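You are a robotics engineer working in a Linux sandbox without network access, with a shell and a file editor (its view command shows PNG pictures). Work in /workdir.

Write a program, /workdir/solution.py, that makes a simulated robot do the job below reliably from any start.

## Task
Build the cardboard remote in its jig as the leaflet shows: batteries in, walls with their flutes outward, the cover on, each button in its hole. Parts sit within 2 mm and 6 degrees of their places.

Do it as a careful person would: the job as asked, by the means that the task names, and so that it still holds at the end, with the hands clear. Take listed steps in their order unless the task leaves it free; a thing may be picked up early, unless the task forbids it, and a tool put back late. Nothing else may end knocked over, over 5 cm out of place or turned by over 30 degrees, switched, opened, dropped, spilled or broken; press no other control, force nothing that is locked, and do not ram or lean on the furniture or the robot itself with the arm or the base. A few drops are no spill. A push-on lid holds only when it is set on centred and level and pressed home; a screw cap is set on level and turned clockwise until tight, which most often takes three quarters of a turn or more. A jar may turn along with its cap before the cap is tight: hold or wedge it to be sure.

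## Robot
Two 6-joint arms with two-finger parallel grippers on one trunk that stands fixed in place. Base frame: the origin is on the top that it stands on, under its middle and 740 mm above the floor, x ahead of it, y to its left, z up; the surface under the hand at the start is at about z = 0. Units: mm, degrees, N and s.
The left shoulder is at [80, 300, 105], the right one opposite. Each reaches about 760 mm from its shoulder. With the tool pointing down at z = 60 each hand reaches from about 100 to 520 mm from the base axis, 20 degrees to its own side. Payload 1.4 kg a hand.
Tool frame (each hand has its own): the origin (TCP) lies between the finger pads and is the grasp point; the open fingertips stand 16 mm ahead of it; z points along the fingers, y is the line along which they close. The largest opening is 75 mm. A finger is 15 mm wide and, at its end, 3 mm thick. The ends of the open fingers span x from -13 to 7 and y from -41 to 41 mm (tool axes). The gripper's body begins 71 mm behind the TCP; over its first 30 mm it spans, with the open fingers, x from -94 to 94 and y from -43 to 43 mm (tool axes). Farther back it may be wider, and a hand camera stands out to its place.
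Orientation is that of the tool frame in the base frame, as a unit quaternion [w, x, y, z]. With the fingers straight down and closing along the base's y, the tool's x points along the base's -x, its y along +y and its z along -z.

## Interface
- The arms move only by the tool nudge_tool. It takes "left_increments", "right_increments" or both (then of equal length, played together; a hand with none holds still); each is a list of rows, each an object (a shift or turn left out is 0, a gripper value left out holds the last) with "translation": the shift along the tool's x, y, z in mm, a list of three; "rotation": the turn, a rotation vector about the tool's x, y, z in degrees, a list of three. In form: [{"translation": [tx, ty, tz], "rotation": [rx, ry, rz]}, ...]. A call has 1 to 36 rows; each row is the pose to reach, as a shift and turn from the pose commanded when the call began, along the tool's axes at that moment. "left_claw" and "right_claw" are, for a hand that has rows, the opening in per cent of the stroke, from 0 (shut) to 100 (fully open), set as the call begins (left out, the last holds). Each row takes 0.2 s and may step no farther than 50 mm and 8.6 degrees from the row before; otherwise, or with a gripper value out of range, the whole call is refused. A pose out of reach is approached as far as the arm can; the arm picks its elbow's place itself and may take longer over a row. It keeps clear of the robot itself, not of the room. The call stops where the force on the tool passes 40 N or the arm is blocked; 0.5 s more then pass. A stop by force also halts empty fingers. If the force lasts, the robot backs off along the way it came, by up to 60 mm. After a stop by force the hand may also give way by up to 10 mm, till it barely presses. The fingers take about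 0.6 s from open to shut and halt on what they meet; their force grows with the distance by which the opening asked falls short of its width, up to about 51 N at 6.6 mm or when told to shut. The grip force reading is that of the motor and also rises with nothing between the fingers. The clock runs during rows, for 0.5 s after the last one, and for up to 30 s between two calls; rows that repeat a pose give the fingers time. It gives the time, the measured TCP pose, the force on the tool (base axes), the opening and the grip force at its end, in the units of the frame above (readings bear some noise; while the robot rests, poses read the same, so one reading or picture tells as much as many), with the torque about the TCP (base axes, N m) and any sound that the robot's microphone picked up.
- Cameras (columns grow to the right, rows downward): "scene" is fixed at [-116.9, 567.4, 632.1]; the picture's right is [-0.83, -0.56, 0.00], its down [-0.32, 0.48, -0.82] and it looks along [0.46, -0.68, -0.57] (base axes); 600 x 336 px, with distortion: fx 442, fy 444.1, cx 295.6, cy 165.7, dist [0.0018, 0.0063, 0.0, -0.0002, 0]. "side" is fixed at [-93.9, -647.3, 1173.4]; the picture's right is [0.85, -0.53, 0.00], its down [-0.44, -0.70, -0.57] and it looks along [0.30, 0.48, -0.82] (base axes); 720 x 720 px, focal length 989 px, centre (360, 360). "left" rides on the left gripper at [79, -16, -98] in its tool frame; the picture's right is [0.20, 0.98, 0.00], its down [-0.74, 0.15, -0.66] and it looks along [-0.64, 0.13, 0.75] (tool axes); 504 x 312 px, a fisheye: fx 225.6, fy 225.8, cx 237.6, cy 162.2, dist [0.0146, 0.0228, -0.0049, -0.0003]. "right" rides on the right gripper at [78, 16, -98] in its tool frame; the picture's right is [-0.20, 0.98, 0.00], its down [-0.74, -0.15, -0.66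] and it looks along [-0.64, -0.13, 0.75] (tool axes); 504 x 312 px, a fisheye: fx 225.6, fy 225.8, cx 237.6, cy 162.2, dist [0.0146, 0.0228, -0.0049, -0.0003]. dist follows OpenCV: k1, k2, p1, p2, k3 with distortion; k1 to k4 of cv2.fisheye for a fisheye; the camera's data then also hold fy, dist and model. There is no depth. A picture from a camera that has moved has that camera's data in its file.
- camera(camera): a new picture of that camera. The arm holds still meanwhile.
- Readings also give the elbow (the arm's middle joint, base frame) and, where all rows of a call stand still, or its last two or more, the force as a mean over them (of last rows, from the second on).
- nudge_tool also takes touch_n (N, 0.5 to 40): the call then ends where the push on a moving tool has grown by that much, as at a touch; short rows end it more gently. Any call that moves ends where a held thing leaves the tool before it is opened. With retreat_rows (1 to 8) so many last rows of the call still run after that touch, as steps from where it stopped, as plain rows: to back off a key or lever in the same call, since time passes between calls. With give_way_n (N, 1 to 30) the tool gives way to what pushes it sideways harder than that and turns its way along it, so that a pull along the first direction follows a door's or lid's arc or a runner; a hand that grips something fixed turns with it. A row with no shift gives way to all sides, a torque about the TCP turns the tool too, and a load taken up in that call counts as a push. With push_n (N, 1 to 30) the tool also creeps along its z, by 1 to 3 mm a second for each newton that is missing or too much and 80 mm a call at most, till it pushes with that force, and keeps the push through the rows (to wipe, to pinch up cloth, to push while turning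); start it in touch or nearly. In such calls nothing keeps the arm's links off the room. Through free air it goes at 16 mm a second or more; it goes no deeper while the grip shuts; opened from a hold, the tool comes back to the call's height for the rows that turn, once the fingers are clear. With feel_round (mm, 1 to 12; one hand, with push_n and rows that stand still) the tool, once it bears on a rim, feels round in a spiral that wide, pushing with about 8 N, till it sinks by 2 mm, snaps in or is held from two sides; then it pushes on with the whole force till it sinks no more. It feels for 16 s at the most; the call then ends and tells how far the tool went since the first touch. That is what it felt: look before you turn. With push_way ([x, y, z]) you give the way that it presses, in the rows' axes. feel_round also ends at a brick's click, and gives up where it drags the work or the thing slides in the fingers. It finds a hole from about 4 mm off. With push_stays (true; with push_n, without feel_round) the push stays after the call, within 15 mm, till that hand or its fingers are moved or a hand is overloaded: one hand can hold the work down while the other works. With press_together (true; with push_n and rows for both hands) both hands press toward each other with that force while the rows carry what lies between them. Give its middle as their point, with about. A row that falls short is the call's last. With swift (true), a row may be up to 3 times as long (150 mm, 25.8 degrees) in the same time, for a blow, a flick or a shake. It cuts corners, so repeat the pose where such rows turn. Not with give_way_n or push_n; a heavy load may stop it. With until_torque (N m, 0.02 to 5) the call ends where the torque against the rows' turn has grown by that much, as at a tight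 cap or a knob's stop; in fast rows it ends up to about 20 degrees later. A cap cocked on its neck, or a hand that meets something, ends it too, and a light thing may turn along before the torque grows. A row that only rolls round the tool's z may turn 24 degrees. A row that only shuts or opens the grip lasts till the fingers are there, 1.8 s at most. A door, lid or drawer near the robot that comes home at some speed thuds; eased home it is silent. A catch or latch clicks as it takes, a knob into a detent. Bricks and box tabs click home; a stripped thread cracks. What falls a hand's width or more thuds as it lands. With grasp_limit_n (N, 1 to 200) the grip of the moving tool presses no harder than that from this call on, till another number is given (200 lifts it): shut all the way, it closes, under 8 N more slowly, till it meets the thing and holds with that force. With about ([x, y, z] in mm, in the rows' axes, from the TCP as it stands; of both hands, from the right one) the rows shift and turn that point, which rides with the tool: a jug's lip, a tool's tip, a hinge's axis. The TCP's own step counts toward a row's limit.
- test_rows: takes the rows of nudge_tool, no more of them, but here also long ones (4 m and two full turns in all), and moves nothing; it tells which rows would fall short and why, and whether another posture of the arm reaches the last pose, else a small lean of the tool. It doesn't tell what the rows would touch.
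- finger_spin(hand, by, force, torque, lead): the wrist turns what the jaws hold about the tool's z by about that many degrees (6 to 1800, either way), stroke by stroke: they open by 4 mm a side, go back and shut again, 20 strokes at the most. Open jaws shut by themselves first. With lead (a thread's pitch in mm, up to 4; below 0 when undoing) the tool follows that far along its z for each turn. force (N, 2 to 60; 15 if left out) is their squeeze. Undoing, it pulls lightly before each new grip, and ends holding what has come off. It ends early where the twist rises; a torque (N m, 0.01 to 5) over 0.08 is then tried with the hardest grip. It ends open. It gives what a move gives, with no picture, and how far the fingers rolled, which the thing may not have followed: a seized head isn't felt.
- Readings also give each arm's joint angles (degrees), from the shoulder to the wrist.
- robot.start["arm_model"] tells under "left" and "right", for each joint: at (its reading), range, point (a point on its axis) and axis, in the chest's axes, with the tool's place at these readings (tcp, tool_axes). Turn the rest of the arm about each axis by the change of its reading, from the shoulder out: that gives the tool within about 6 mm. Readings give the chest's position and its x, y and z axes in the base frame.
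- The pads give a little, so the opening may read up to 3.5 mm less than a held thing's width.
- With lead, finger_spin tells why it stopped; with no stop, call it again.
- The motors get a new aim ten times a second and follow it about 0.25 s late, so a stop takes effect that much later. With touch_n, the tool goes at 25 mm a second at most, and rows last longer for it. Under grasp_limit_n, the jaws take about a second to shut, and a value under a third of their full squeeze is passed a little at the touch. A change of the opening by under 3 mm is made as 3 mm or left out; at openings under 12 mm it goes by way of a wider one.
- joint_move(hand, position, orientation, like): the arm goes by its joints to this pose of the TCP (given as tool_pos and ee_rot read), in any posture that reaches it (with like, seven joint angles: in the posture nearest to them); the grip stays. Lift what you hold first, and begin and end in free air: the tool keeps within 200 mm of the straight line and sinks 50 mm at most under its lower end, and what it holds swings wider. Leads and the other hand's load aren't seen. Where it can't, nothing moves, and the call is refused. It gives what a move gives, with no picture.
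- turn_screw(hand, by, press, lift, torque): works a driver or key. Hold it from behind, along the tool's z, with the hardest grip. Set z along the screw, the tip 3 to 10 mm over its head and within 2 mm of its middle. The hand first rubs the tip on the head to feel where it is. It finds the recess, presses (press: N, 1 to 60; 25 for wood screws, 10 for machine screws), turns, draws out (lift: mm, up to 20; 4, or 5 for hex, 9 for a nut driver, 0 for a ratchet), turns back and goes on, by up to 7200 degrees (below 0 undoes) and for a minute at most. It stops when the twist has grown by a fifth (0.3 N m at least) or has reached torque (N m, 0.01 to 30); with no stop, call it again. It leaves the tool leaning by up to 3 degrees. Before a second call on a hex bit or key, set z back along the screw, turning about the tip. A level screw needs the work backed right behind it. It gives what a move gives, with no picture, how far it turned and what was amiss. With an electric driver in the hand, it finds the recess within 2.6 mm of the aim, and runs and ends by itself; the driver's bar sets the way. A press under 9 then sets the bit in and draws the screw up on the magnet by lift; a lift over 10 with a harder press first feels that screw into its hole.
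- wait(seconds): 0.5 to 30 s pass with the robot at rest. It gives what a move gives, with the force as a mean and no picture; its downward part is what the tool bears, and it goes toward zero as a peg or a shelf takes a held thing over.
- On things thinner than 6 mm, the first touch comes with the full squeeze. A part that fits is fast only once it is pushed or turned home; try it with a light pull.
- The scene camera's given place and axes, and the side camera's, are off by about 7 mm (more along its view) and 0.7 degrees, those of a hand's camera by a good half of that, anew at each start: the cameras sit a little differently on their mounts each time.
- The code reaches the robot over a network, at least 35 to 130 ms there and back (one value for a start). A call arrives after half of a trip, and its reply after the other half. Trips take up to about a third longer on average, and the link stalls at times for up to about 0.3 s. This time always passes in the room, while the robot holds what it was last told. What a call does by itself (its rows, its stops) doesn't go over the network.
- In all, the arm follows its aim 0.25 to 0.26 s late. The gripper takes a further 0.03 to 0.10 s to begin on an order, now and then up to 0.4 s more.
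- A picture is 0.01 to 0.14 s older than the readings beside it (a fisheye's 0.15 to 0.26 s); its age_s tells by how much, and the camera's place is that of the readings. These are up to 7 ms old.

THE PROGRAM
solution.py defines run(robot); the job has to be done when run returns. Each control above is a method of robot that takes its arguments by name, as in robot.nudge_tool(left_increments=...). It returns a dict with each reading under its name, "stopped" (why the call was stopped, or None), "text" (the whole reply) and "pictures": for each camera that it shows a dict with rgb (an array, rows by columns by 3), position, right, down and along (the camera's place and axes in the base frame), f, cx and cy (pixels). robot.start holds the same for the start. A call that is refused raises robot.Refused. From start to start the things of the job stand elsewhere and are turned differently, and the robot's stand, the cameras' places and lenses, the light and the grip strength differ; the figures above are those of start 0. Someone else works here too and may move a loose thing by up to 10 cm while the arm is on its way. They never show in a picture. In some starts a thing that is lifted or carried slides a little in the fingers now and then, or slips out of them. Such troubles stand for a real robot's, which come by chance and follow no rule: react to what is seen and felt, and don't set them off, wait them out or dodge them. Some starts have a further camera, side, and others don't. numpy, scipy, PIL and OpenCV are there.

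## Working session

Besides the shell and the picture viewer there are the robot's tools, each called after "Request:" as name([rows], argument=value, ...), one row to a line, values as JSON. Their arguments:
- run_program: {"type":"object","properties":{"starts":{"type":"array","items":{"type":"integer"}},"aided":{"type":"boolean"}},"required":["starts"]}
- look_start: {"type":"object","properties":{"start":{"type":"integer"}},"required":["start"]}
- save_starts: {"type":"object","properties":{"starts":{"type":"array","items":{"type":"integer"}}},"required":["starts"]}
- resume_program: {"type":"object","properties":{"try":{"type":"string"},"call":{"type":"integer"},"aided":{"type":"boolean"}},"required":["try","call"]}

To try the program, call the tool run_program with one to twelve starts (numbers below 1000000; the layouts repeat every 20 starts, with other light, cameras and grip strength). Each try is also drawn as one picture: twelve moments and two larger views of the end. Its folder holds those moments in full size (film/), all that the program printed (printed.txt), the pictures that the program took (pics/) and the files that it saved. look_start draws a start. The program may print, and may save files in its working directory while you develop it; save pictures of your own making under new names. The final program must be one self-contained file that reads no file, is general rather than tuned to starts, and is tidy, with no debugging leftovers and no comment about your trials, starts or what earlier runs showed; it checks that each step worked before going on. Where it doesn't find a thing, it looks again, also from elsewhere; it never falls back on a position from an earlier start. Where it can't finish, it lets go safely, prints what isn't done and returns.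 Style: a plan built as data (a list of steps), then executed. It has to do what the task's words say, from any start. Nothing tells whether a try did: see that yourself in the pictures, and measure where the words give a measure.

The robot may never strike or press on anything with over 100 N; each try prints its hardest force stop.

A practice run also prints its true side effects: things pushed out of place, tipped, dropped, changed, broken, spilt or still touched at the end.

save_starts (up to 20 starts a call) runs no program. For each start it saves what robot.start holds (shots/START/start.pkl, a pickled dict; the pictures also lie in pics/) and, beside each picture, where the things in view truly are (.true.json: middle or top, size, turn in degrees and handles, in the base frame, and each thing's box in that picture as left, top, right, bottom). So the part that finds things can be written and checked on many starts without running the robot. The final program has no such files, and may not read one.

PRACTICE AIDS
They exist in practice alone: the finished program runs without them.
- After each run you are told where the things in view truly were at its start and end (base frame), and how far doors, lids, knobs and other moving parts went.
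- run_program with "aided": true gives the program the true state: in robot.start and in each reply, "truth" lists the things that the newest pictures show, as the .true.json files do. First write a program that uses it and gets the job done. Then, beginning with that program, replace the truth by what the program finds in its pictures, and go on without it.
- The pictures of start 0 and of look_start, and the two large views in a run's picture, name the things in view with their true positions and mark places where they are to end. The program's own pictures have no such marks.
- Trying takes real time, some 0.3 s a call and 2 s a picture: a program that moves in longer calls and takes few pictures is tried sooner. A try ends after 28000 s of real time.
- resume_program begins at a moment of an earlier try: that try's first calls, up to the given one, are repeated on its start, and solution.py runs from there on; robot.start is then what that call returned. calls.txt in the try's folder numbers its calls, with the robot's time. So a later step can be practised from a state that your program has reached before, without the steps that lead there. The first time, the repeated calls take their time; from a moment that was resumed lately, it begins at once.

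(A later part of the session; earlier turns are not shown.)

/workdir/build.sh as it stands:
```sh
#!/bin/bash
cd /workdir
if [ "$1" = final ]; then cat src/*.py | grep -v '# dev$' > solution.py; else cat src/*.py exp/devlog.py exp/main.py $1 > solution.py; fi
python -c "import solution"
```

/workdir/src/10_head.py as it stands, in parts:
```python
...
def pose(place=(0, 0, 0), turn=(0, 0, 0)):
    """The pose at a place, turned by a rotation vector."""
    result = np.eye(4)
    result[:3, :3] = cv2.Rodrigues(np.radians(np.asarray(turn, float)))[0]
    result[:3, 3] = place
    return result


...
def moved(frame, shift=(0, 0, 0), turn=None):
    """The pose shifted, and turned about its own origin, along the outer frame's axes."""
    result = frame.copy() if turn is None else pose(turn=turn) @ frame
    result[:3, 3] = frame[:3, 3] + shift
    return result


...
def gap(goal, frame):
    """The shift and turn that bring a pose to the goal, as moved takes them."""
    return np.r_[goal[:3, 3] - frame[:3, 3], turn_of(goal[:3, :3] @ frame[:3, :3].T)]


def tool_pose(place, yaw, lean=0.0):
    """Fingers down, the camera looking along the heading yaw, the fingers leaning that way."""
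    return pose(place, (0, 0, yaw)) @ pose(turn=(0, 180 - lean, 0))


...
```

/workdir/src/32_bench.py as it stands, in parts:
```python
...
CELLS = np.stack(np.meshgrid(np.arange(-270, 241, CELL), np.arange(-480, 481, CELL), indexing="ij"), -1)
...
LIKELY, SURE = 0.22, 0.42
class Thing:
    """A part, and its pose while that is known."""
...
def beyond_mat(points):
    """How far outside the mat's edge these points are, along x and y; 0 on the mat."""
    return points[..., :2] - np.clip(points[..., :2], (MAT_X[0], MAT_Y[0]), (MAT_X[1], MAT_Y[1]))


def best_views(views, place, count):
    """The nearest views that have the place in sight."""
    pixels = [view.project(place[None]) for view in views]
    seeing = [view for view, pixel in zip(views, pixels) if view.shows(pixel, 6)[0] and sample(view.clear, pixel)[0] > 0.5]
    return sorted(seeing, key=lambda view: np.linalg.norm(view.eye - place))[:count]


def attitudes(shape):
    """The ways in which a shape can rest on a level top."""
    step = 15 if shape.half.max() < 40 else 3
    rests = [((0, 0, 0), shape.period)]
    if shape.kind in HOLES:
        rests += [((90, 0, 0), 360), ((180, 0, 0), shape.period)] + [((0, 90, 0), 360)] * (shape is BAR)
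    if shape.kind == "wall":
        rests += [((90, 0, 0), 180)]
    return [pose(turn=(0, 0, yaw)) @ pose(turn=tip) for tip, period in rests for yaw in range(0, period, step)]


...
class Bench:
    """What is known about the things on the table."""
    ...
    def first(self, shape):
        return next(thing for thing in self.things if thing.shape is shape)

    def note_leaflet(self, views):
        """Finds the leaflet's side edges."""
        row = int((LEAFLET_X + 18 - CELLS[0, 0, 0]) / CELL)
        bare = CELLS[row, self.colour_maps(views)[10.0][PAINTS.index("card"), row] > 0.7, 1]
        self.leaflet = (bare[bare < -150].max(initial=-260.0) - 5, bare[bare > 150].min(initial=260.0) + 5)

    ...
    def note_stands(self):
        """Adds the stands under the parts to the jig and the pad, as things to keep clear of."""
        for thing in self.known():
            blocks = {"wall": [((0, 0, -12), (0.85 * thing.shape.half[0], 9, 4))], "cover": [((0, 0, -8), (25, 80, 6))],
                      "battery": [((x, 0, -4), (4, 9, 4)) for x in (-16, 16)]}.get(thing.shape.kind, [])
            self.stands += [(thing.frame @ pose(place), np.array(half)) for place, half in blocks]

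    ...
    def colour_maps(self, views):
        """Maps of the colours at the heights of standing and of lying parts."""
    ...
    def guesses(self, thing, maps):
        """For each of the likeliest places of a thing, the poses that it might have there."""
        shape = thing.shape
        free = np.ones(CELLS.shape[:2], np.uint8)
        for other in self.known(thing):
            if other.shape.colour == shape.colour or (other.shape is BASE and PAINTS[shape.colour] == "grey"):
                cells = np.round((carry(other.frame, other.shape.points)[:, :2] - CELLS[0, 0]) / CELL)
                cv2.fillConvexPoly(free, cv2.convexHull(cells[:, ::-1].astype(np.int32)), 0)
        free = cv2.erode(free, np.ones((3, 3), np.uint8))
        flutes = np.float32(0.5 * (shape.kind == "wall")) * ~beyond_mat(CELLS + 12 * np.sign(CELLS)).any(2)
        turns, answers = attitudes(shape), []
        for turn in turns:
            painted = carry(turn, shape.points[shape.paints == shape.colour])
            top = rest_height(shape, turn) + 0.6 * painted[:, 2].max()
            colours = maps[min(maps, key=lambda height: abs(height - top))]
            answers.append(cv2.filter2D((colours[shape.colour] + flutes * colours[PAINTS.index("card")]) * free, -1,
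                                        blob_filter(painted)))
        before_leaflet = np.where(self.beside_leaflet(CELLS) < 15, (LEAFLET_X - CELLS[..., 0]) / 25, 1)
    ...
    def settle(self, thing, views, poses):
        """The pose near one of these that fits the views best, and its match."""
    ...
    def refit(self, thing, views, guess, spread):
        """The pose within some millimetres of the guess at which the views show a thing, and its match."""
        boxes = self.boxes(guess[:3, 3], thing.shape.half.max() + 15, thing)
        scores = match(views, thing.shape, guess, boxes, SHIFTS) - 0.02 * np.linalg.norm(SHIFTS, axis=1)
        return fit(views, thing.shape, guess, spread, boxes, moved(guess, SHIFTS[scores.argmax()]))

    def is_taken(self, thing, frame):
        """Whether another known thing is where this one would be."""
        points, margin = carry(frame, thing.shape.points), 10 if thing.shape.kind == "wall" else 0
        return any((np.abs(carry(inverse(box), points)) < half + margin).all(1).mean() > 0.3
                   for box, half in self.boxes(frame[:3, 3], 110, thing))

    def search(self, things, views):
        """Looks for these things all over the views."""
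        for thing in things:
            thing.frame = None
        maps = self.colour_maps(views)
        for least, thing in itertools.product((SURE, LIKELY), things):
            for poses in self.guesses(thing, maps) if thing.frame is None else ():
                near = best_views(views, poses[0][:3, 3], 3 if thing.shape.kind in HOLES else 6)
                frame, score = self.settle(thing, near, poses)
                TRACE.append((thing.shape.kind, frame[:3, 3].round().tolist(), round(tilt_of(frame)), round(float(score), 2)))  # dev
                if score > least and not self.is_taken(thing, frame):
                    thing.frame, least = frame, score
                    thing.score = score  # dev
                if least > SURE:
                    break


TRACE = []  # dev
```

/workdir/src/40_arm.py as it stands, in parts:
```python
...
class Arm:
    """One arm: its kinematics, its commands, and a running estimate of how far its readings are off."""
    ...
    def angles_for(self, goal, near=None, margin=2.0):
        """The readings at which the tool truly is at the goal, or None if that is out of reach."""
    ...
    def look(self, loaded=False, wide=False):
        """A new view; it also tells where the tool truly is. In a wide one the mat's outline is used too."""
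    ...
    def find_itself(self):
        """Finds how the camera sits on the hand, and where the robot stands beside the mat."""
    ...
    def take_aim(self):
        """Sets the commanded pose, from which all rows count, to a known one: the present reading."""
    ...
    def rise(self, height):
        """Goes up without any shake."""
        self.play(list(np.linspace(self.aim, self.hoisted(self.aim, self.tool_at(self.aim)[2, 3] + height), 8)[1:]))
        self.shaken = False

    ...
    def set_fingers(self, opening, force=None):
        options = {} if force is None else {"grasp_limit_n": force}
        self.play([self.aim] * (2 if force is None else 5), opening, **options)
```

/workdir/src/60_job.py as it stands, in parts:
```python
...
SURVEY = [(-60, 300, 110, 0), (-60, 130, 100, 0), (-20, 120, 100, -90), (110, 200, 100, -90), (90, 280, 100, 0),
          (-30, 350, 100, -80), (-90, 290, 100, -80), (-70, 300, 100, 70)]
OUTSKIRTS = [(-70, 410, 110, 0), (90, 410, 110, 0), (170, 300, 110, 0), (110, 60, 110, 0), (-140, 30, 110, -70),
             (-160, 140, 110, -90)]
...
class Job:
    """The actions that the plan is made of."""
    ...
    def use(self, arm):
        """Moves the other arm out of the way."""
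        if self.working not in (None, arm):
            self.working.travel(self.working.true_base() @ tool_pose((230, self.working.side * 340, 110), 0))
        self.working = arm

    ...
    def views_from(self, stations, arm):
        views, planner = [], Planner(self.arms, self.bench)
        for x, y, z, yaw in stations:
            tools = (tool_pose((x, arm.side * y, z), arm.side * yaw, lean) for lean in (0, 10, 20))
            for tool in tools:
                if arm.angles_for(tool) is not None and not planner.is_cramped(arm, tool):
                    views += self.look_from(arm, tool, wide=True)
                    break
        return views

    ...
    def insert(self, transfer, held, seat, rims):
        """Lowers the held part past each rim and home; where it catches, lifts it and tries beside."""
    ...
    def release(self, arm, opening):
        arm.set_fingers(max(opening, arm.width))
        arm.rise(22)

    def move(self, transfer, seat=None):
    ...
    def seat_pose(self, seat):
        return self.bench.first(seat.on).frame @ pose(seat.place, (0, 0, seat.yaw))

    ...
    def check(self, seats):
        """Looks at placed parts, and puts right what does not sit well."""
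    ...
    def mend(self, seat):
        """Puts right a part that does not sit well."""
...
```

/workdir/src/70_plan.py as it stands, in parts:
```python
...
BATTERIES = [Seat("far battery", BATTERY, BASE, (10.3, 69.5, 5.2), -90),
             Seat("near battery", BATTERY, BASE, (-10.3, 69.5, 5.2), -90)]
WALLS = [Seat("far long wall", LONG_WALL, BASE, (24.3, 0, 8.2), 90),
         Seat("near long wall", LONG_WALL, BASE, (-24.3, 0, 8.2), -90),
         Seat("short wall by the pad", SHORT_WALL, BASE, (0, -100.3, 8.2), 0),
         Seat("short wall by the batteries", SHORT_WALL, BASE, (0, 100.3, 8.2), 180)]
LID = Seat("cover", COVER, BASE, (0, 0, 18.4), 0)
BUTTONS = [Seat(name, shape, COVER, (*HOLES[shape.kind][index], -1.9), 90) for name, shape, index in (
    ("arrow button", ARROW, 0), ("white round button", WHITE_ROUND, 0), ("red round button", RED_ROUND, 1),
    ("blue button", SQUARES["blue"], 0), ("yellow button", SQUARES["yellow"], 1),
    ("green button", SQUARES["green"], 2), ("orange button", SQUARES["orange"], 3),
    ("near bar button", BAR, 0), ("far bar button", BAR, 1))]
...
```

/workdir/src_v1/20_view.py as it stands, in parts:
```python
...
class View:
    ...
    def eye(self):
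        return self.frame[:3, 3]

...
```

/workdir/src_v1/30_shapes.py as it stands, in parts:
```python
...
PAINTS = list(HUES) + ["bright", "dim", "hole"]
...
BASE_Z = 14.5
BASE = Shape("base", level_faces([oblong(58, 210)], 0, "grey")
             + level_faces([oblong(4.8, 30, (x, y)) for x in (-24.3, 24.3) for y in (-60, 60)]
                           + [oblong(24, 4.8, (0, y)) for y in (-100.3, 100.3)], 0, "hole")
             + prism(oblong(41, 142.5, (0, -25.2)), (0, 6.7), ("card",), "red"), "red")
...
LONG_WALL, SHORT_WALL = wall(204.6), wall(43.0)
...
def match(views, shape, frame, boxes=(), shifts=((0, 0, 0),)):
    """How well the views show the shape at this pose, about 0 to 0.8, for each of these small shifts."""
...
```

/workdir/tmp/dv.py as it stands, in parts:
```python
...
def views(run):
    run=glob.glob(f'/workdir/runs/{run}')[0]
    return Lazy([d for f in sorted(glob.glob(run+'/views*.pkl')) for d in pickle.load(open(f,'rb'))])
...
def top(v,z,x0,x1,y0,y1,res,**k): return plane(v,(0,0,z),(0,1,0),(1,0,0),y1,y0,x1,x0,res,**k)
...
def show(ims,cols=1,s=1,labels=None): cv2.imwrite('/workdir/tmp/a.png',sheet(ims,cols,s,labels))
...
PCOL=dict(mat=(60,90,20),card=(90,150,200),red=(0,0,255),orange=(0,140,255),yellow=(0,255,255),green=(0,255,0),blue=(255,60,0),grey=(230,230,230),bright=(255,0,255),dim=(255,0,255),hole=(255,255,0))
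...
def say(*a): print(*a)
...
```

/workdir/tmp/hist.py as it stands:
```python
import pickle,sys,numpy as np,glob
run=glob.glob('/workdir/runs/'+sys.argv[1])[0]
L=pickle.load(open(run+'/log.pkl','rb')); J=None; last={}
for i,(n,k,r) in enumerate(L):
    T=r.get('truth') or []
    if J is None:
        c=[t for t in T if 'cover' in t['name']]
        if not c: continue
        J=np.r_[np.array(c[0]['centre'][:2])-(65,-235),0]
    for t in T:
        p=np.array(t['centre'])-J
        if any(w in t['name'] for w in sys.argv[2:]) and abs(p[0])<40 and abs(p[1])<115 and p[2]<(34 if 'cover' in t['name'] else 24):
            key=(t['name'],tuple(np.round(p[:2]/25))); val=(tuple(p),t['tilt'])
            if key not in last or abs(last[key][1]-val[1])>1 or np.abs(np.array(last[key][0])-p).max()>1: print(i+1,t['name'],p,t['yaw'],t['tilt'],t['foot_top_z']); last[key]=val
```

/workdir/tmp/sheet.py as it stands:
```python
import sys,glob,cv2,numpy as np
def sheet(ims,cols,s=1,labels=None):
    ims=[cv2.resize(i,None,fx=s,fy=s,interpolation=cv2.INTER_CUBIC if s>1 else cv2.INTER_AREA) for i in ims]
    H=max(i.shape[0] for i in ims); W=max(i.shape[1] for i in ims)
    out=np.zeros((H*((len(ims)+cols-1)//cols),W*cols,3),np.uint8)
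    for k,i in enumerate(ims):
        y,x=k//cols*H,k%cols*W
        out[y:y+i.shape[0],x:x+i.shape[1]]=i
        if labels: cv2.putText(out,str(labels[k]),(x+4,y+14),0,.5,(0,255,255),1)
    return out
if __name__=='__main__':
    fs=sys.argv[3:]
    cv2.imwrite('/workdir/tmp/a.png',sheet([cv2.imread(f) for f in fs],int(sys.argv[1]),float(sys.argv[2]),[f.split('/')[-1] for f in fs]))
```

```bash
cd /workdir && f(){ sed 's/  */ /g' | cut -c1-210; }; for s in 131 139; do grep -A9 "==== near long" runs/016_start$s/say.txt | f;  grep "found wall" runs/016_start$s/say.txt | f; done; grep -A8 "==== red" runs/016_start127/say.txt | f; grep -A14 "measure cover" runs/016_start109/say.txt | grep -v "lean\|button" | f | head -50
```

```text
[98 v34 t208] ==== near long wall right 76 from [131.1 -6.7 16.2] yaw -90 tilt 0 to [-24.3 0. 22.7] yaw -90 tilt 0 lean 20 yaw 90
[103 v36 t226] at [-0.73 0.01 -2.42 -0.15 -0.01 0.24]
[105 v37 t229] at [ 1.18 0.21 5.43 0.24 -0.54 0. ]
[107 v38 t233] at [-1.06 -1.3 -6.76 -0.34 0.42 0.05]
[109 v39 t236] at [-0.41 -0.35 -3.35 -0.25 0.27 0. ]
[111 v40 t239] at [-1.02 -0.26 1.7 -0.02 0.27 -0.03]
[113 v41 t242] shut 0.0 4.000000000000025 [-0. 0.24 4.98 0.17 -0.1 -0.04]
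[113 v41 t242] TROUBLE the fingers did not get it
[117 v42 t251] find wall 0 None [('wall', [4.0, -305.0, 23.0], 0, 0.04), ('wall', [34.0, -83.0, 24.0], 0, 0.08), ('wall', [-34.0, -245.0, 24.0], 0, 0.04)]
[154 v60 t334] find wall 8 None [('wall', [112.0, 231.0, 29.0], 0, 0.08), ('wall', [-170.0, 152.0, 18.0], 0, 0.18), ('wall', [-163.0, 305.0, 24.0], 0, 0.16)]
[43 v14 t60] found wall red [ 59.8 235. 24. ] yaw 90 tilt 0 0.73
[43 v14 t60] found wall red [131.1 -6.7 16.2] yaw -90 tilt 0 0.26
[43 v14 t60] found wall red [-84.9 309.8 23.8] yaw 179 tilt 0 0.52
[43 v14 t60] found wall red [-85.1 250.2 23.8] yaw 1 tilt 0 0.48
[99 v33 t201] ==== near long wall left 21 from [130.5 35.8 16.5] yaw -90 tilt 0 to [-24.3 0. 22.7] yaw -90 tilt 0 lean 0 yaw 90
[104 v35 t216] at [ 0.45 1.52 -1.19 0.17 0.26 0.02]
[106 v36 t219] at [ 0.36 0.32 -1.6 0.16 0.27 0.16]
[108 v37 t222] at [0.05 0.36 1.16 0.25 0.16 0.15]
[110 v38 t225] shut 0.0 4.000000000000025 [ 1.23 0.15 1.07 0.2 -0.15 0.08]
[110 v38 t225] TROUBLE the fingers did not get it
[120 v42 t248] find wall 0 None [('wall', [-156.0, 311.0, 24.0], 0, 0.16), ('wall', [59.0, 178.0, 12.0], 90, 0.06), ('wall', [-156.0, 224.0, 24.0], 0, 0.0)]
[156 v59 t333] find wall 8 None [('wall', [-156.0, 310.0, 24.0], 0, 0.16), ('wall', [116.0, 116.0, 24.0], 0, 0.0), ('wall', [-4.0, 159.0, 21.0], 1, 0.17)]
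[203 v81 t414] REPLY test_rows None ['every row is in reach: ']
[204 v81 t414] REPLY test_rows None ['every row is in reach: ']
[41 v13 t59] found wall red [ 59.6 234.9 24.1] yaw 90 tilt 1 0.62
[41 v13 t59] found wall red [130.5 35.8 16.5] yaw -90 tilt 0 0.25
[41 v13 t59] found wall red [-85.2 250.3 24.1] yaw 1 tilt 0 0.45
[41 v13 t59] found wall red [-84.8 309.8 23.7] yaw 179 tilt 0 0.39
[261 v96 t520] ==== red round button right 16 from [ -11. -246. 18.] yaw -0 tilt 0 to [ 11.4 -80.1 30.9] yaw -90 tilt 0 lean 0 yaw 30
[264 v97 t531] follow [ 0.9 1.08 0. 0. 0. -0. ] -0.01 True
[264 v97 t531] TROUBLE it is no longer where it was
[278 v103 t561] find round 0 [ 54.7 -194.9 15.3] yaw 128 tilt 86 [('square', [-48.0, -184.0, 18.0], 0, 0.44), ('round', [55.0, -195.0, 15.0], 85, 0.8), ('round', [55.0, -195.0, 15.0], 86, 0.78)]
[278 v103 t561] no transfer [ 54.7 -194.9 15.3] yaw 128 tilt 86
[284 v106 t577] find round 0 [ 54.6 -195. 15.3] yaw 128 tilt 87 [('round', [55.0, -195.0, 15.0], 85, 0.8), ('round', [55.0, -195.0, 15.0], 86, 0.78), ('round', [55.0, -195.0, 15.0], 87, 0.78)]
[284 v106 t577] no transfer [ 54.6 -195. 15.3] yaw 128 tilt 87
[290 v109 t594] find round 0 [ 54.5 -195. 15.2] yaw 128 tilt 86 [('round', [55.0, -195.0, 15.0], 86, 0.78), ('round', [55.0, -195.0, 15.0], 87, 0.78), ('round', [55.0, -195.0, 15.0], 86, 0.79)]
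[290 v109 t594] no transfer [ 54.5 -195. 15.2] yaw 128 tilt 86
[215 v76 t420] measure cover [-0.08 -0.09 -0.34 0.12 -0.01 -0.09] 0.72
[224 v80 t431] REPLY test_rows None ['every row is in reach: ']
[225 v80 t431] REPLY test_rows None ['every row is in reach: ']
[227 v81 t438] follow [-0.07 -0.01 -0.01 -0.01 -0.01 -0.2 ] 0.73 True
[229 v82 t443] follow [-0.08 -0.01 -0.01 0. 0.01 0.2 ] 0.72 True
[229 v82 t443] at [-0.89 -0.54 -0.36 -0.01 0.09 -0.31]
[231 v83 t446] shut 28.9 30.3 [-0.75 -0.53 -0.26 -0.02 0.06 -0.32]
[231 v83 t446] inhand0 [-0.13 -0.06 0. -0.02 0. -0.06] 0.7
[234 v84 t456] cover [-0.35 -0.14 -0.05 -0.01 -0.02 -0.11] 0.68
[234 v84 t456] brought [ 0. -1.7 19.15 -0.79 -0.18 -0.21] inhand 28.9
--
[371 v130 t778] measure cover [ 0.88 0.91 -0.32 0.2 -0.17 0.06] 0.65
[379 v134 t788] MEND cover True
--
[408 v147 t841] measure cover [ 4.47 0.16 0.23 0.04 -0.36 0.39] 0.53
[416 v151 t852] MEND cover True
--
[443 v163 t901] measure cover [-0.16 -0.92 -0.32 0.06 -0.08 0.02] 0.58
[452 v167 t920] END cpu 57.306268976
```

```bash
cd /workdir && f(){ sed 's/  */ /g' | cut -c1-150; }; grep -A16 "MEND cover" runs/016_start109/say.txt | grep -v "lean \|button" | f | head -40; cd tmp; python hist.py 016_start109 cover | tail -12; cat > t36.py <<'E'
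from dv import *
V=views('016_start127')
show([top(V[k],20,0,130,-350,-120,0.5,tick=20) for k in (101,102,103,99)],2); print([V[k].eye for k in (101,102,103,99)])
E
python t36.py
```

```text
[379 v134 t788] MEND cover True
[382 v135 t801] follow [-0.09 0.3 0.01 -0.16 0.05 -0.02] 0.44 True
[384 v136 t806] follow [-0.02 -0.04 0.03 -0.08 -0.07 -0.02] 0.44 True
[384 v136 t806] at [ 1.15 0.33 -0.31 0.15 -0.01 0.1 ]
[386 v137 t809] shut 57.6 58.000000000000014 [ 1.15 0.37 -0.22 0.17 -0.02 0.1 ]
[386 v137 t809] inhand0 [-0.24 -0.09 -0.01 0.17 0.01 0.11] 0.51
[388 v138 t811] brought [ 0.46 0.94 0.15 -0.13 -0.16 -0.01] inhand 57.6
[390 v139 t814] lower -3.0 [0. 0.] [0. 0.] [-0.4 1.27 -0.47 0.28 -0.37 0.19]
[392 v140 t817] centre [ 0.33 -0.86 -0. 0. 0. -0.14] 0.4353865056387807
[394 v141 t820] centre [-0.64 2.92 -0. -0. -0. -0.31] 0.4043673064101686
[396 v142 t824] centre [ 0.27 -2.26 -0. 0. 0. 0.3 ] 0.5229266972214801
[398 v143 t827] centre [-0.12 -0.14 -0. 0. 0. -0.23] 0.44273496370384774
[408 v147 t841] measure cover [ 4.47 0.16 0.23 0.04 -0.36 0.39] 0.53
--
[416 v151 t852] MEND cover True
[419 v152 t865] follow [-0. -0.06 0.01 -0.16 -0.09 0.07] 0.51 True
[421 v153 t870] follow [-0.03 -0.16 0.02 -0.24 -0.18 -0.1 ] 0.44 True
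[421 v153 t870] at [ 0.43 0.34 -0.73 0.45 -0.08 0.1 ]
[423 v154 t873] shut 57.8 58.000000000000014 [-0.92 0.09 -0.56 0.44 0.25 0.06]
[423 v154 t873] inhand0 [-0.36 -0.09 0. -0.08 -0.03 0.08] 0.35
[425 v155 t875] brought [ 1.18 0.31 0.6 0.16 -0.08 0.12] inhand 57.8
[427 v156 t878] lower -3.0 [0. 0.] [0. 0.] [ 0.7 0.23 -0.22 0.31 -0.28 0.2 ]
[429 v157 t881] centre [-0.18 -1.02 -0. 0. 0. -0.2 ] 0.4400559454248793
[431 v158 t884] centre [-0.43 -0.37 0. 0. -0. -0.09] 0.3752053907627067
[433 v159 t887] centre [ 0.03 -0.11 -0. 0. 0. -0.11] 0.36025720090928903
[443 v163 t901] measure cover [-0.16 -0.92 -0.32 0.06 -0.08 0.02] 0.58
198 keypad cover [ 0.  0. 31.] -90.0 0 [26.0, 36.0]
296 keypad cover [ 2. -1. 30.] -90.0 0 [26.0, 35.0]
312 keypad cover [ 2.  1. 30.] -90.0 0 [26.0, 35.0]
327 keypad cover [ 0.  0. 30.] -90.0 0 [26.0, 35.0]
385 keypad cover [ 2.  1. 31.] -90.0 0 [26.0, 35.0]
387 keypad cover [ 0.  1. 31.] -90.0 0 [26.0, 36.0]
399 keypad cover [ 5.  0. 31.] -89.0 1 [26.0, 36.0]
424 keypad cover [ 1.  0. 31.] -90.0 0 [26.0, 37.0]
[array([   0.18, -195.46,  171.47]), array([  75.47, -249.03,  172.19]), array([  70.86, -141.99,  174.86]), array([  10.45, -296.28,  175.13])]
```

View /workdir/tmp/a.png

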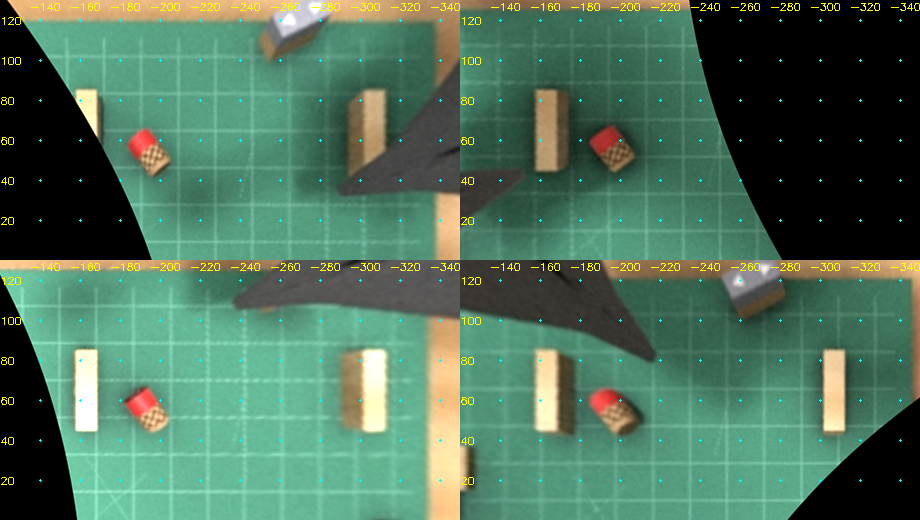

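```bash
cd /workdir/tmp; python - <<'E'
import pickle,numpy as np
L=pickle.load(open('/workdir/runs/016_start109/log.pkl','rb')); J=np.array([339,-5,0])
for i in [*range(383,402),*range(421,437)]:
    n,k,r=L[i]
    if n!='nudge_tool': continue
    T=[t for t in r.get('truth') or [] if 'wall' in t['name'] or 'cover' in t['name']]
    h='left' if 'left_increments' in k else 'right'
    print(i+1,list(k.values()),r[h+'_tool_pos'],r[h+'_gripper_width'],' '.join(f"{t['name'][0]}{(np.array(t['centre'])-J).astype(int).tolist()}t{t['tilt']}" for t in T))
E
grep "==== cover" ../runs/016_start109/say.txt | cut -c1-200
```

```text
385 [5, 14, 0.0] [341.9, -3.7, 44.7] 57.6 l[25, 0, 20]t4 l[-24, 0, 20]t0 s[1, -101, 20]t0 s[0, 101, 20]t2 k[2, 1, 31]t0
387 [6] [341.0, -4.6, 45.1] 57.6 l[25, 0, 20]t0 l[-24, 0, 20]t0 s[1, -101, 20]t0 s[0, 100, 20]t0 k[0, 1, 31]t0
389 [12] [340.3, -4.2, 44.3] 57.6 l[25, 0, 20]t0 l[-24, 0, 20]t0 s[1, -101, 20]t0 s[0, 101, 20]t2 k[0, 1, 30]t0
391 [10] [340.3, -5.0, 45.2] 57.6 l[25, 0, 20]t0 l[-24, 0, 20]t0 s[1, -101, 20]t0 s[0, 100, 20]t0 k[0, 1, 31]t0
393 [11] [341.1, -4.9, 44.4] 57.6 l[25, 0, 20]t0 l[-24, 0, 20]t0 s[1, -101, 20]t0 s[0, 100, 20]t0 k[1, 1, 30]t0
395 [13] [339.7, -3.2, 45.8] 57.6 l[25, 0, 20]t0 l[-24, 0, 20]t1 s[1, -101, 20]t0 s[0, 101, 20]t4 k[0, 2, 32]t0
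397 [12] [340.4, -5.4, 45.0] 57.6 l[25, 0, 20]t0 l[-24, 0, 20]t0 s[1, -101, 20]t0 s[0, 100, 20]t0 k[0, 0, 31]t0
399 [2, 89.33333333333336] [340.7, -5.2, 45.7] 66.5 l[27, 0, 20]t21 l[-24, 0, 20]t0 s[1, -101, 20]t0 s[0, 100, 20]t0 k[5, 0, 31]t1
400 [7] [341.7, -3.8, 59.6] 66.5 l[27, 0, 20]t21 l[-24, 0, 20]t0 s[1, -101, 20]t0 s[0, 100, 20]t0 k[5, 0, 31]t1
401 [19, 0.0] [349.6, -19.8, 86.8] 0.0 l[27, 0, 20]t21 l[-24, 0, 20]t0 s[1, -101, 20]t0 s[0, 100, 20]t0 k[5, 0, 31]t1
422 [5, 14, 0.0] [343.9, -5.8, 44.6] 57.8 l[27, 0, 20]t15 l[-23, 0, 20]t2 s[1, -101, 20]t0 s[1, 100, 20]t0 k[4, 0, 31]t0
424 [9] [341.0, -5.1, 45.4] 57.8 l[25, 0, 20]t1 l[-23, 0, 20]t0 s[1, -101, 20]t0 s[1, 100, 20]t0 k[1, 0, 31]t0
426 [12] [340.7, -5.2, 44.1] 57.8 l[25, 0, 20]t0 l[-24, -1, 20]t0 s[1, -101, 20]t0 s[1, 100, 20]t0 k[1, 0, 30]t0
428 [10] [340.6, -5.5, 45.1] 57.8 l[25, 0, 20]t0 l[-24, -1, 20]t1 s[1, -101, 20]t0 s[1, 100, 20]t0 k[0, 1, 31]t0
430 [11] [340.9, -5.5, 44.1] 57.8 l[25, 0, 20]t0 l[-24, -1, 20]t0 s[1, -101, 20]t0 s[0, 100, 20]t0 k[0, 1, 30]t0
432 [11] [340.0, -6.4, 45.9] 57.8 l[25, 0, 20]t0 l[-24, -1, 20]t0 s[1, -101, 20]t0 s[0, 100, 20]t0 k[0, -1, 32]t0
434 [2, 89.33333333333336] [339.9, -6.4, 45.9] 66.7 l[25, 0, 20]t0 l[-24, -1, 20]t0 s[1, -101, 20]t0 s[0, 100, 20]t0 k[0, -1, 30]t0
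435 [7] [341.8, -4.5, 61.1] 66.7 l[25, 0, 20]t0 l[-24, -1, 20]t0 s[1, -101, 20]t0 s[0, 100, 20]t0 k[0, -1, 30]t0
436 [19, 0.0] [350.6, -19.0, 87.1] 0.0 l[25, 0, 20]t0 l[-24, -1, 20]t0 s[1, -101, 20]t0 s[0, 100, 20]t0 k[0, -1, 30]t0
[187 v64 t364] ==== cover right 24 from [  65.  -235.2   22.3] yaw -0 tilt 0 to [-0.   0.1 32.9] yaw 0 tilt 0 lean 0 yaw 90
[379 v134 t788] ==== cover right 23 from [ 0.8  1.  32.6] yaw 0 tilt 0 to [-0.   0.1 32.9] yaw 0 tilt 0 lean 0 yaw 90
[416 v151 t852] ==== cover right 23 from [ 4.4  0.2 33.1] yaw 0 tilt 0 to [-0.   0.1 32.9] yaw 0 tilt 0 lean 0 yaw 90
```

```bash
cd /workdir/tmp; cat > t37.py <<'E'
from dv import *
import re
def setup(run):
    V=views(run); S=open(glob.glob(f'/workdir/runs/{run}')[0]+'/say.txt').read().split('\n')
    n=int(re.match(r'\[\d+ v(\d+)',[l for l in S if 'leaflet' in l][0]).group(1))+1
    vs=[V[k] for k in range(n)]; shapes=[s.shape for s in BATTERIES+WALLS+[LID]+BUTTONS]
    B=Bench([Thing(s) for s in sorted([BASE,*shapes],key=lambda s:-s.half.max())]); b=B.first(BASE); b.frame=pose((0,0,14.5)); b.seated=True; B.note_leaflet(vs)
    return vs,B
if __name__=='__main__':
  ims=[]
  for run in sys.argv[1:]:
    vs,B=setup(run); TRACE.clear(); W=[t for t in B.things if t.shape is LONG_WALL]; B.search(W,vs); print([t[1:] for t in TRACE])
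    F=pose((-5,235,24),(0,0,-90)); near=best_views(vs,F[:3,3],6); print([v.eye.round().tolist() for v in near]); print([round(match([v],LONG_WALL,F)[0],2) for v in near],B.settle(W[1],near,[F])[1])
    M=B.colour_maps(vs); m=M[17.0]; ims.append(np.tensordot(m,np.array([PCOL[p] for p in PAINTS[:8]]),(0,0)).astype(np.uint8)[::-1,::-1])
  show(ims,1,1.6)
E
python t37.py 016_start131 016_start139
```

```text
[([60.0, 235.0, 24.0], 0, 0.73), ([55.0, 235.0, 28.0], 2, 0.5), ([131.0, 146.0, 16.0], 0, 0.25), ([131.0, 74.0, 16.0], 0, 0.25), ([131.0, -7.0, 16.0], 0, 0.26), ([131.0, 263.0, 16.0], 0, 0.2), ([-169.0, 43.0, 19.0], 0, 0.18), ([131.0, -75.0, 17.0], 0, 0.24), ([55.0, 235.0, 28.0], 2, 0.5), ([131.0, 146.0, 16.0], 0, 0.25), ([131.0, 74.0, 16.0], 0, 0.25), ([131.0, -7.0, 16.0], 0, 0.26), ([131.0, 263.0, 16.0], 0, 0.2), ([-169.0, 43.0, 19.0], 0, 0.18), ([131.0, -75.0, 17.0], 0, 0.24)]
[[-85.0, 224.0, 196.0], [-139.0, 283.0, 206.0], [-117.0, 363.0, 195.0], [-133.0, 116.0, 196.0]]
[np.float64(0.59), np.float64(0.59), np.float64(0.6), np.float64(0.58)] 0.30979881644137575
[([60.0, 235.0, 24.0], 1, 0.62), ([130.0, -229.0, 18.0], 0, 0.22), ([130.0, -152.0, 17.0], 0, 0.23), ([56.0, 232.0, 28.0], 2, 0.44), ([131.0, 197.0, 16.0], 0, 0.22), ([131.0, -71.0, 16.0], 0, 0.24), ([130.0, 116.0, 17.0], 0, 0.22), ([130.0, 36.0, 17.0], 0, 0.25), ([130.0, -229.0, 18.0], 0, 0.22), ([130.0, -152.0, 17.0], 0, 0.23), ([56.0, 232.0, 28.0], 2, 0.44), ([131.0, 197.0, 16.0], 0, 0.22), ([131.0, -71.0, 16.0], 0, 0.24), ([130.0, 116.0, 17.0], 0, 0.22), ([130.0, 36.0, 17.0], 0, 0.25)]
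[[-84.0, 217.0, 195.0], [-129.0, 273.0, 206.0], [-121.0, 368.0, 194.0], [-136.0, 116.0, 195.0]]
[np.float64(0.53), np.float64(0.55), np.float64(0.55), np.float64(0.55)] 0.28752240803952883
```

View /workdir/tmp/a.png

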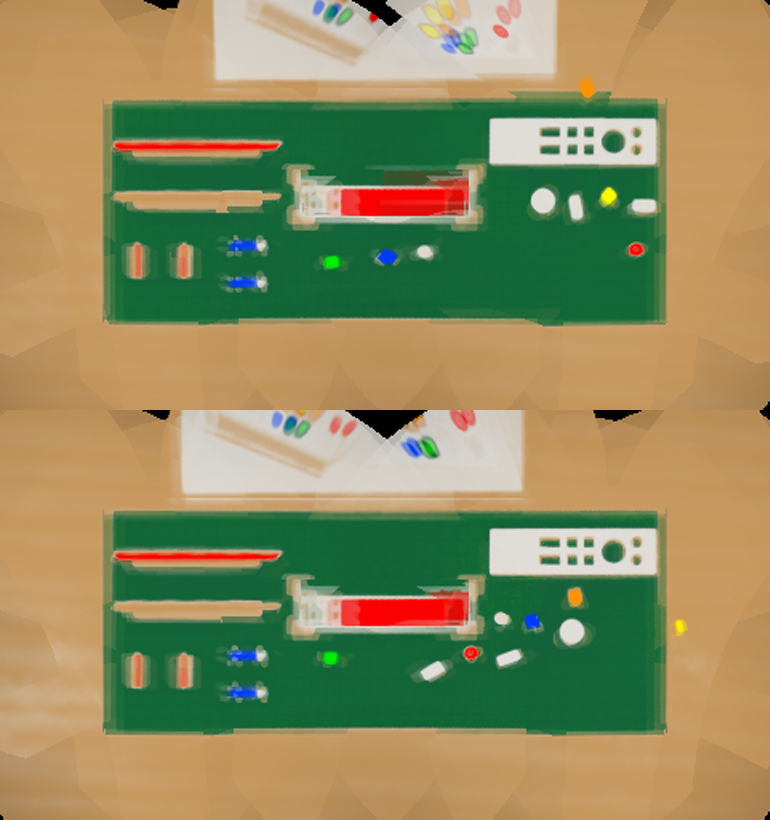

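```bash
cd /workdir && python - <<'E'
import sys; sys.path.insert(0,'tmp'); from sub import *
sub('src/32_bench.py',[('''"cover": [((0, 0, -8), (25, 80, 6))],
''','''
                      "cover": [((0, y, -8), (21, 6, 6)) for y in (-70, 70)],
'''),("9, 4))], \n","9, 4))],\n"),
("~beyond_mat(CELLS + 12 * np.sign(CELLS)).any(2)","well_on_mat(CELLS, 30)"),
("def best_views(",'''def well_on_mat(points, margin):
    return ~beyond_mat(points + margin * np.sign(points)).any(-1)


def best_views('''),
("if score > least and not self.is_taken(thing, frame):","if score > least and not self.is_taken(thing, frame) and not is_mat_edge(thing.shape, frame, score):"),
("def attitudes(",'''def is_mat_edge(shape, frame, score):
    """Whether what half looks like a wall is just the mat's edge."""
    return shape.kind == "wall" and score < SURE and not well_on_mat(frame[:3, 3], 15)


def attitudes(''')])
sub('src/60_job.py',[("tools = (tool_pose((x, arm.side * y, z), arm.side * yaw, lean) for lean in (0, 10, 20))\n            for tool in tools:\n",
"for nearer, lean in itertools.product((0, 15, 30, 45, 60), (0, 10, 20)):\n                tool = tool_pose((x - nearer, arm.side * y, z - nearer / 4), arm.side * yaw, lean)\n"),
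('''        arm.set_fingers(max(opening, arm.width))
        arm.rise(22)
''','''        """Opens the fingers, a little at first so that they do not flick the thing away, and lifts the hand."""
        if opening > arm.width + 6.5:
            arm.set_fingers(arm.width + 3.3)
        arm.set_fingers(max(opening, arm.width))
        arm.rise(22)
''')])
E
cd tmp; cat > t38.py <<'E'
from dv import *
class R:
    Refused=Exception
r=R(); r.start=pickle.load(open('/workdir/shots/0/start.pkl','rb'))
for J in ((289,-55),(339,145),(389,-55),(389,45),(389,145)):
  for h in('left','right'):
    a=Arm(r,h); a.base=pose((-J[0],-J[1],0)); out=[]
    for x,y,z,yaw in SURVEY+OUTSKIRTS:
        out.append(next((f'{n}/{l}' for n,l in itertools.product((0,15,30,45,60),(0,10,20)) if a.angles_for(tool_pose((x-n,a.side*y,z-n/4),a.side*yaw,l)) is not None),'-'))
    print(J,h,*out)
E
python t38.py; python t37.py 016_start131 016_start139 | cut -c1-300 | grep '^\[('
cat > ../exp/e6.py <<'E'

def assembled(robot):
    job=Job(robot,[s.shape for s in BATTERIES+WALLS+[LID]+BUTTONS])
    for arm in job.arms: arm.take_aim()
    for arm in job.arms: job.use(arm); arm.find_itself(); job.views_from(SURVEY[1:3],arm)
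    b=job.bench.first(BASE); b.frame=pose((0,0,BASE_Z)); b.seated=True
    for s in BATTERIES+WALLS+[LID]+BUTTONS:
        t=next(t for t in job.bench.things if t.shape is s.shape and not t.seated); t.frame=job.seat_pose(s); t.seated=True; job.filled[s]=t
    return job
def _run(robot):
    job=assembled(robot); cover=job.filled[LID]; goal=job.seat_pose(LID); mode=[0]
    def rel(self,arm,opening):
        def at(): return gap(job.bench.refit(cover,[arm.look(loaded=True)],goal,(3,3,.1,.1,.1,1))[0],goal)[[0,1,5]]
        a=at()
        if mode[0]==2: arm.set_fingers(0,2); arm.set_fingers(arm.width+3.3)
        if mode[0]==1: arm.set_fingers(arm.width+3.3)
        arm.set_fingers(opening); b=at(); arm.rise(22); c=at(); say('REL',mode[0],a,b-a,c-b); mode[1:]=[c]
    Job.release=rel
    for k in range(18):
        mode[0]=k%3; job.mend(LID); c=mode[1]; cover.frame=moved(goal,(c[0],c[1],0),(0,0,c[2]))
    job.check([LID]+WALLS+BUTTONS)
E
cd ..; ./build.sh exp/e6.py
```

```text
(289, -55) left 0/0 0/0 0/0 0/0 0/0 0/0 0/0 0/0 0/0 0/0 0/10 0/10 0/0 0/0
(289, -55) right 0/0 0/0 0/0 0/0 0/0 0/0 0/0 0/0 0/0 0/0 0/10 0/0 0/0 0/0
(339, 145) left 0/0 0/0 0/0 0/0 0/0 0/0 0/0 0/0 0/0 0/10 0/20 0/10 0/0 0/0
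(339, 145) right 0/0 0/0 0/10 0/10 0/0 0/0 0/0 0/0 0/0 0/0 0/20 - 0/10 0/0
(389, -55) left 0/0 0/0 0/0 0/20 0/10 0/0 0/0 0/0 0/0 0/10 0/20 30/20 0/0 0/0
(389, -55) right 0/0 0/0 0/0 0/0 0/10 0/0 0/0 0/0 0/0 0/10 0/20 0/20 0/0 0/0
(389, 45) left 0/0 0/0 0/0 0/10 0/10 0/0 0/0 0/0 0/0 0/10 0/20 0/20 0/0 0/0
(389, 45) right 0/0 0/0 0/0 0/20 0/10 0/0 0/0 0/0 0/0 0/10 0/20 30/20 0/0 0/0
(389, 145) left 0/0 0/0 0/0 0/0 0/10 0/0 0/0 0/0 0/0 0/20 15/20 0/10 0/0 0/0
(389, 145) right 0/0 0/0 0/10 15/20 0/10 0/0 0/0 0/0 0/0 0/10 15/20 - 0/10 0/0
[([60.0, 235.0, 24.0], 0, 0.73), ([56.0, 232.0, 28.0], 2, 0.52), ([57.0, 310.0, 26.0], 1, 0.4), ([-5.0, 187.0, 24.0], 0, 0.2), ([59.0, 129.0, 24.0], 0, 0.38), ([-33.0, 312.0, 24.0], 0, 0.14), ([30.0, -195.0, 22.0], 0, 0.05), ([30.0, -268.0, 22.0], 0, 0.08), ([56.0, 232.0, 28.0], 2, 0.52), ([57.0, 31
[([60.0, 235.0, 24.0], 1, 0.62), ([56.0, 232.0, 28.0], 2, 0.45), ([50.0, 301.0, 20.0], 0, 0.13), ([-5.0, 186.0, 24.0], 0, 0.19), ([59.0, 128.0, 24.0], 0, 0.29), ([31.0, -240.0, 22.0], 0, 0.07), ([-34.0, 312.0, 24.0], 0, 0.1), ([32.0, -165.0, 21.0], 0, 0.06), ([56.0, 232.0, 28.0], 2, 0.45), ([50.0, 3
```

Request:
resume_program(try="016_start109", call=452, aided=true)

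```text
start 109: the program ran to its end; ended at 1615 s after 474 calls; force stops 0; side effects: none; picture: runs/017_start109/film.png
truly, at the start (base frame, mm): long wall middle [399.0, 230.0, 21.0], turned 90.0 degrees; long wall middle [334.0, 230.0, 21.0], turned -90.0 degrees; short wall middle [254.0, 245.0, 21.0], turned 0.0 degrees; short wall middle [254.0, 305.0, 21.0], turned 180.0 degrees; battery middle [274.0, 165.0, 16.0], turned -137.0 degrees; battery middle [226.0, 165.0, 16.0], turned -137.0 degrees; keypad cover middle [404.0, -240.0, 20.0], turned -90.0 degrees; round button middle [268.0, -92.0, 18.0], turned 26.0 degrees; round button middle [348.0, -353.0, 18.0], turned -100.0 degrees; arrow button middle [289.0, -323.0, 18.0], turned -113.0 degrees; square button middle [460.0, -230.0, 18.0], turned -156.0 degrees; square button middle [274.0, 33.0, 18.0], turned 94.0 degrees; square button middle [275.0, -247.0, 18.0], turned -169.0 degrees; square button middle [337.0, -324.0, 18.0], turned 177.0 degrees; bar button middle [269.0, -191.0, 18.0], turned 104.0 degrees; bar button middle [273.0, -11.0, 18.0], turned 19.0 degrees
truly, at the end (base frame, mm): long wall middle [364.0, -5.0, 20.0], turned 90.0 degrees; long wall middle [315.0, -6.0, 20.0], turned -90.0 degrees; short wall middle [339.0, -106.0, 20.0], turned 0.0 degrees; short wall middle [339.0, 95.0, 20.0], turned 180.0 degrees; battery middle [330.0, 65.0, 20.0], turned 180.0 degrees; battery middle [350.0, 65.0, 20.0], turned -180.0 degrees; keypad cover middle [339.0, -4.0, 30.0], turned -90.0 degrees; round button middle [350.0, -84.0, 31.0], turned 22.0 degrees; round button middle [328.0, -84.0, 31.0], turned -90.0 degrees; arrow button middle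 [339.0, -55.0, 31.0], turned -90.0 degrees; square button middle [350.0, -24.0, 31.0], turned -90.0 degrees; square button middle [328.0, -24.0, 31.0], turned 90.0 degrees; square button middle [350.0, -3.0, 31.0], turned -180.0 degrees; square button middle [328.0, -3.0, 31.0], turned -180.0 degrees; bar button middle [350.0, 25.0, 31.0], turned 90.0 degrees; bar button middle [328.0, 25.0, 31.0], turned -90.0 degrees
```

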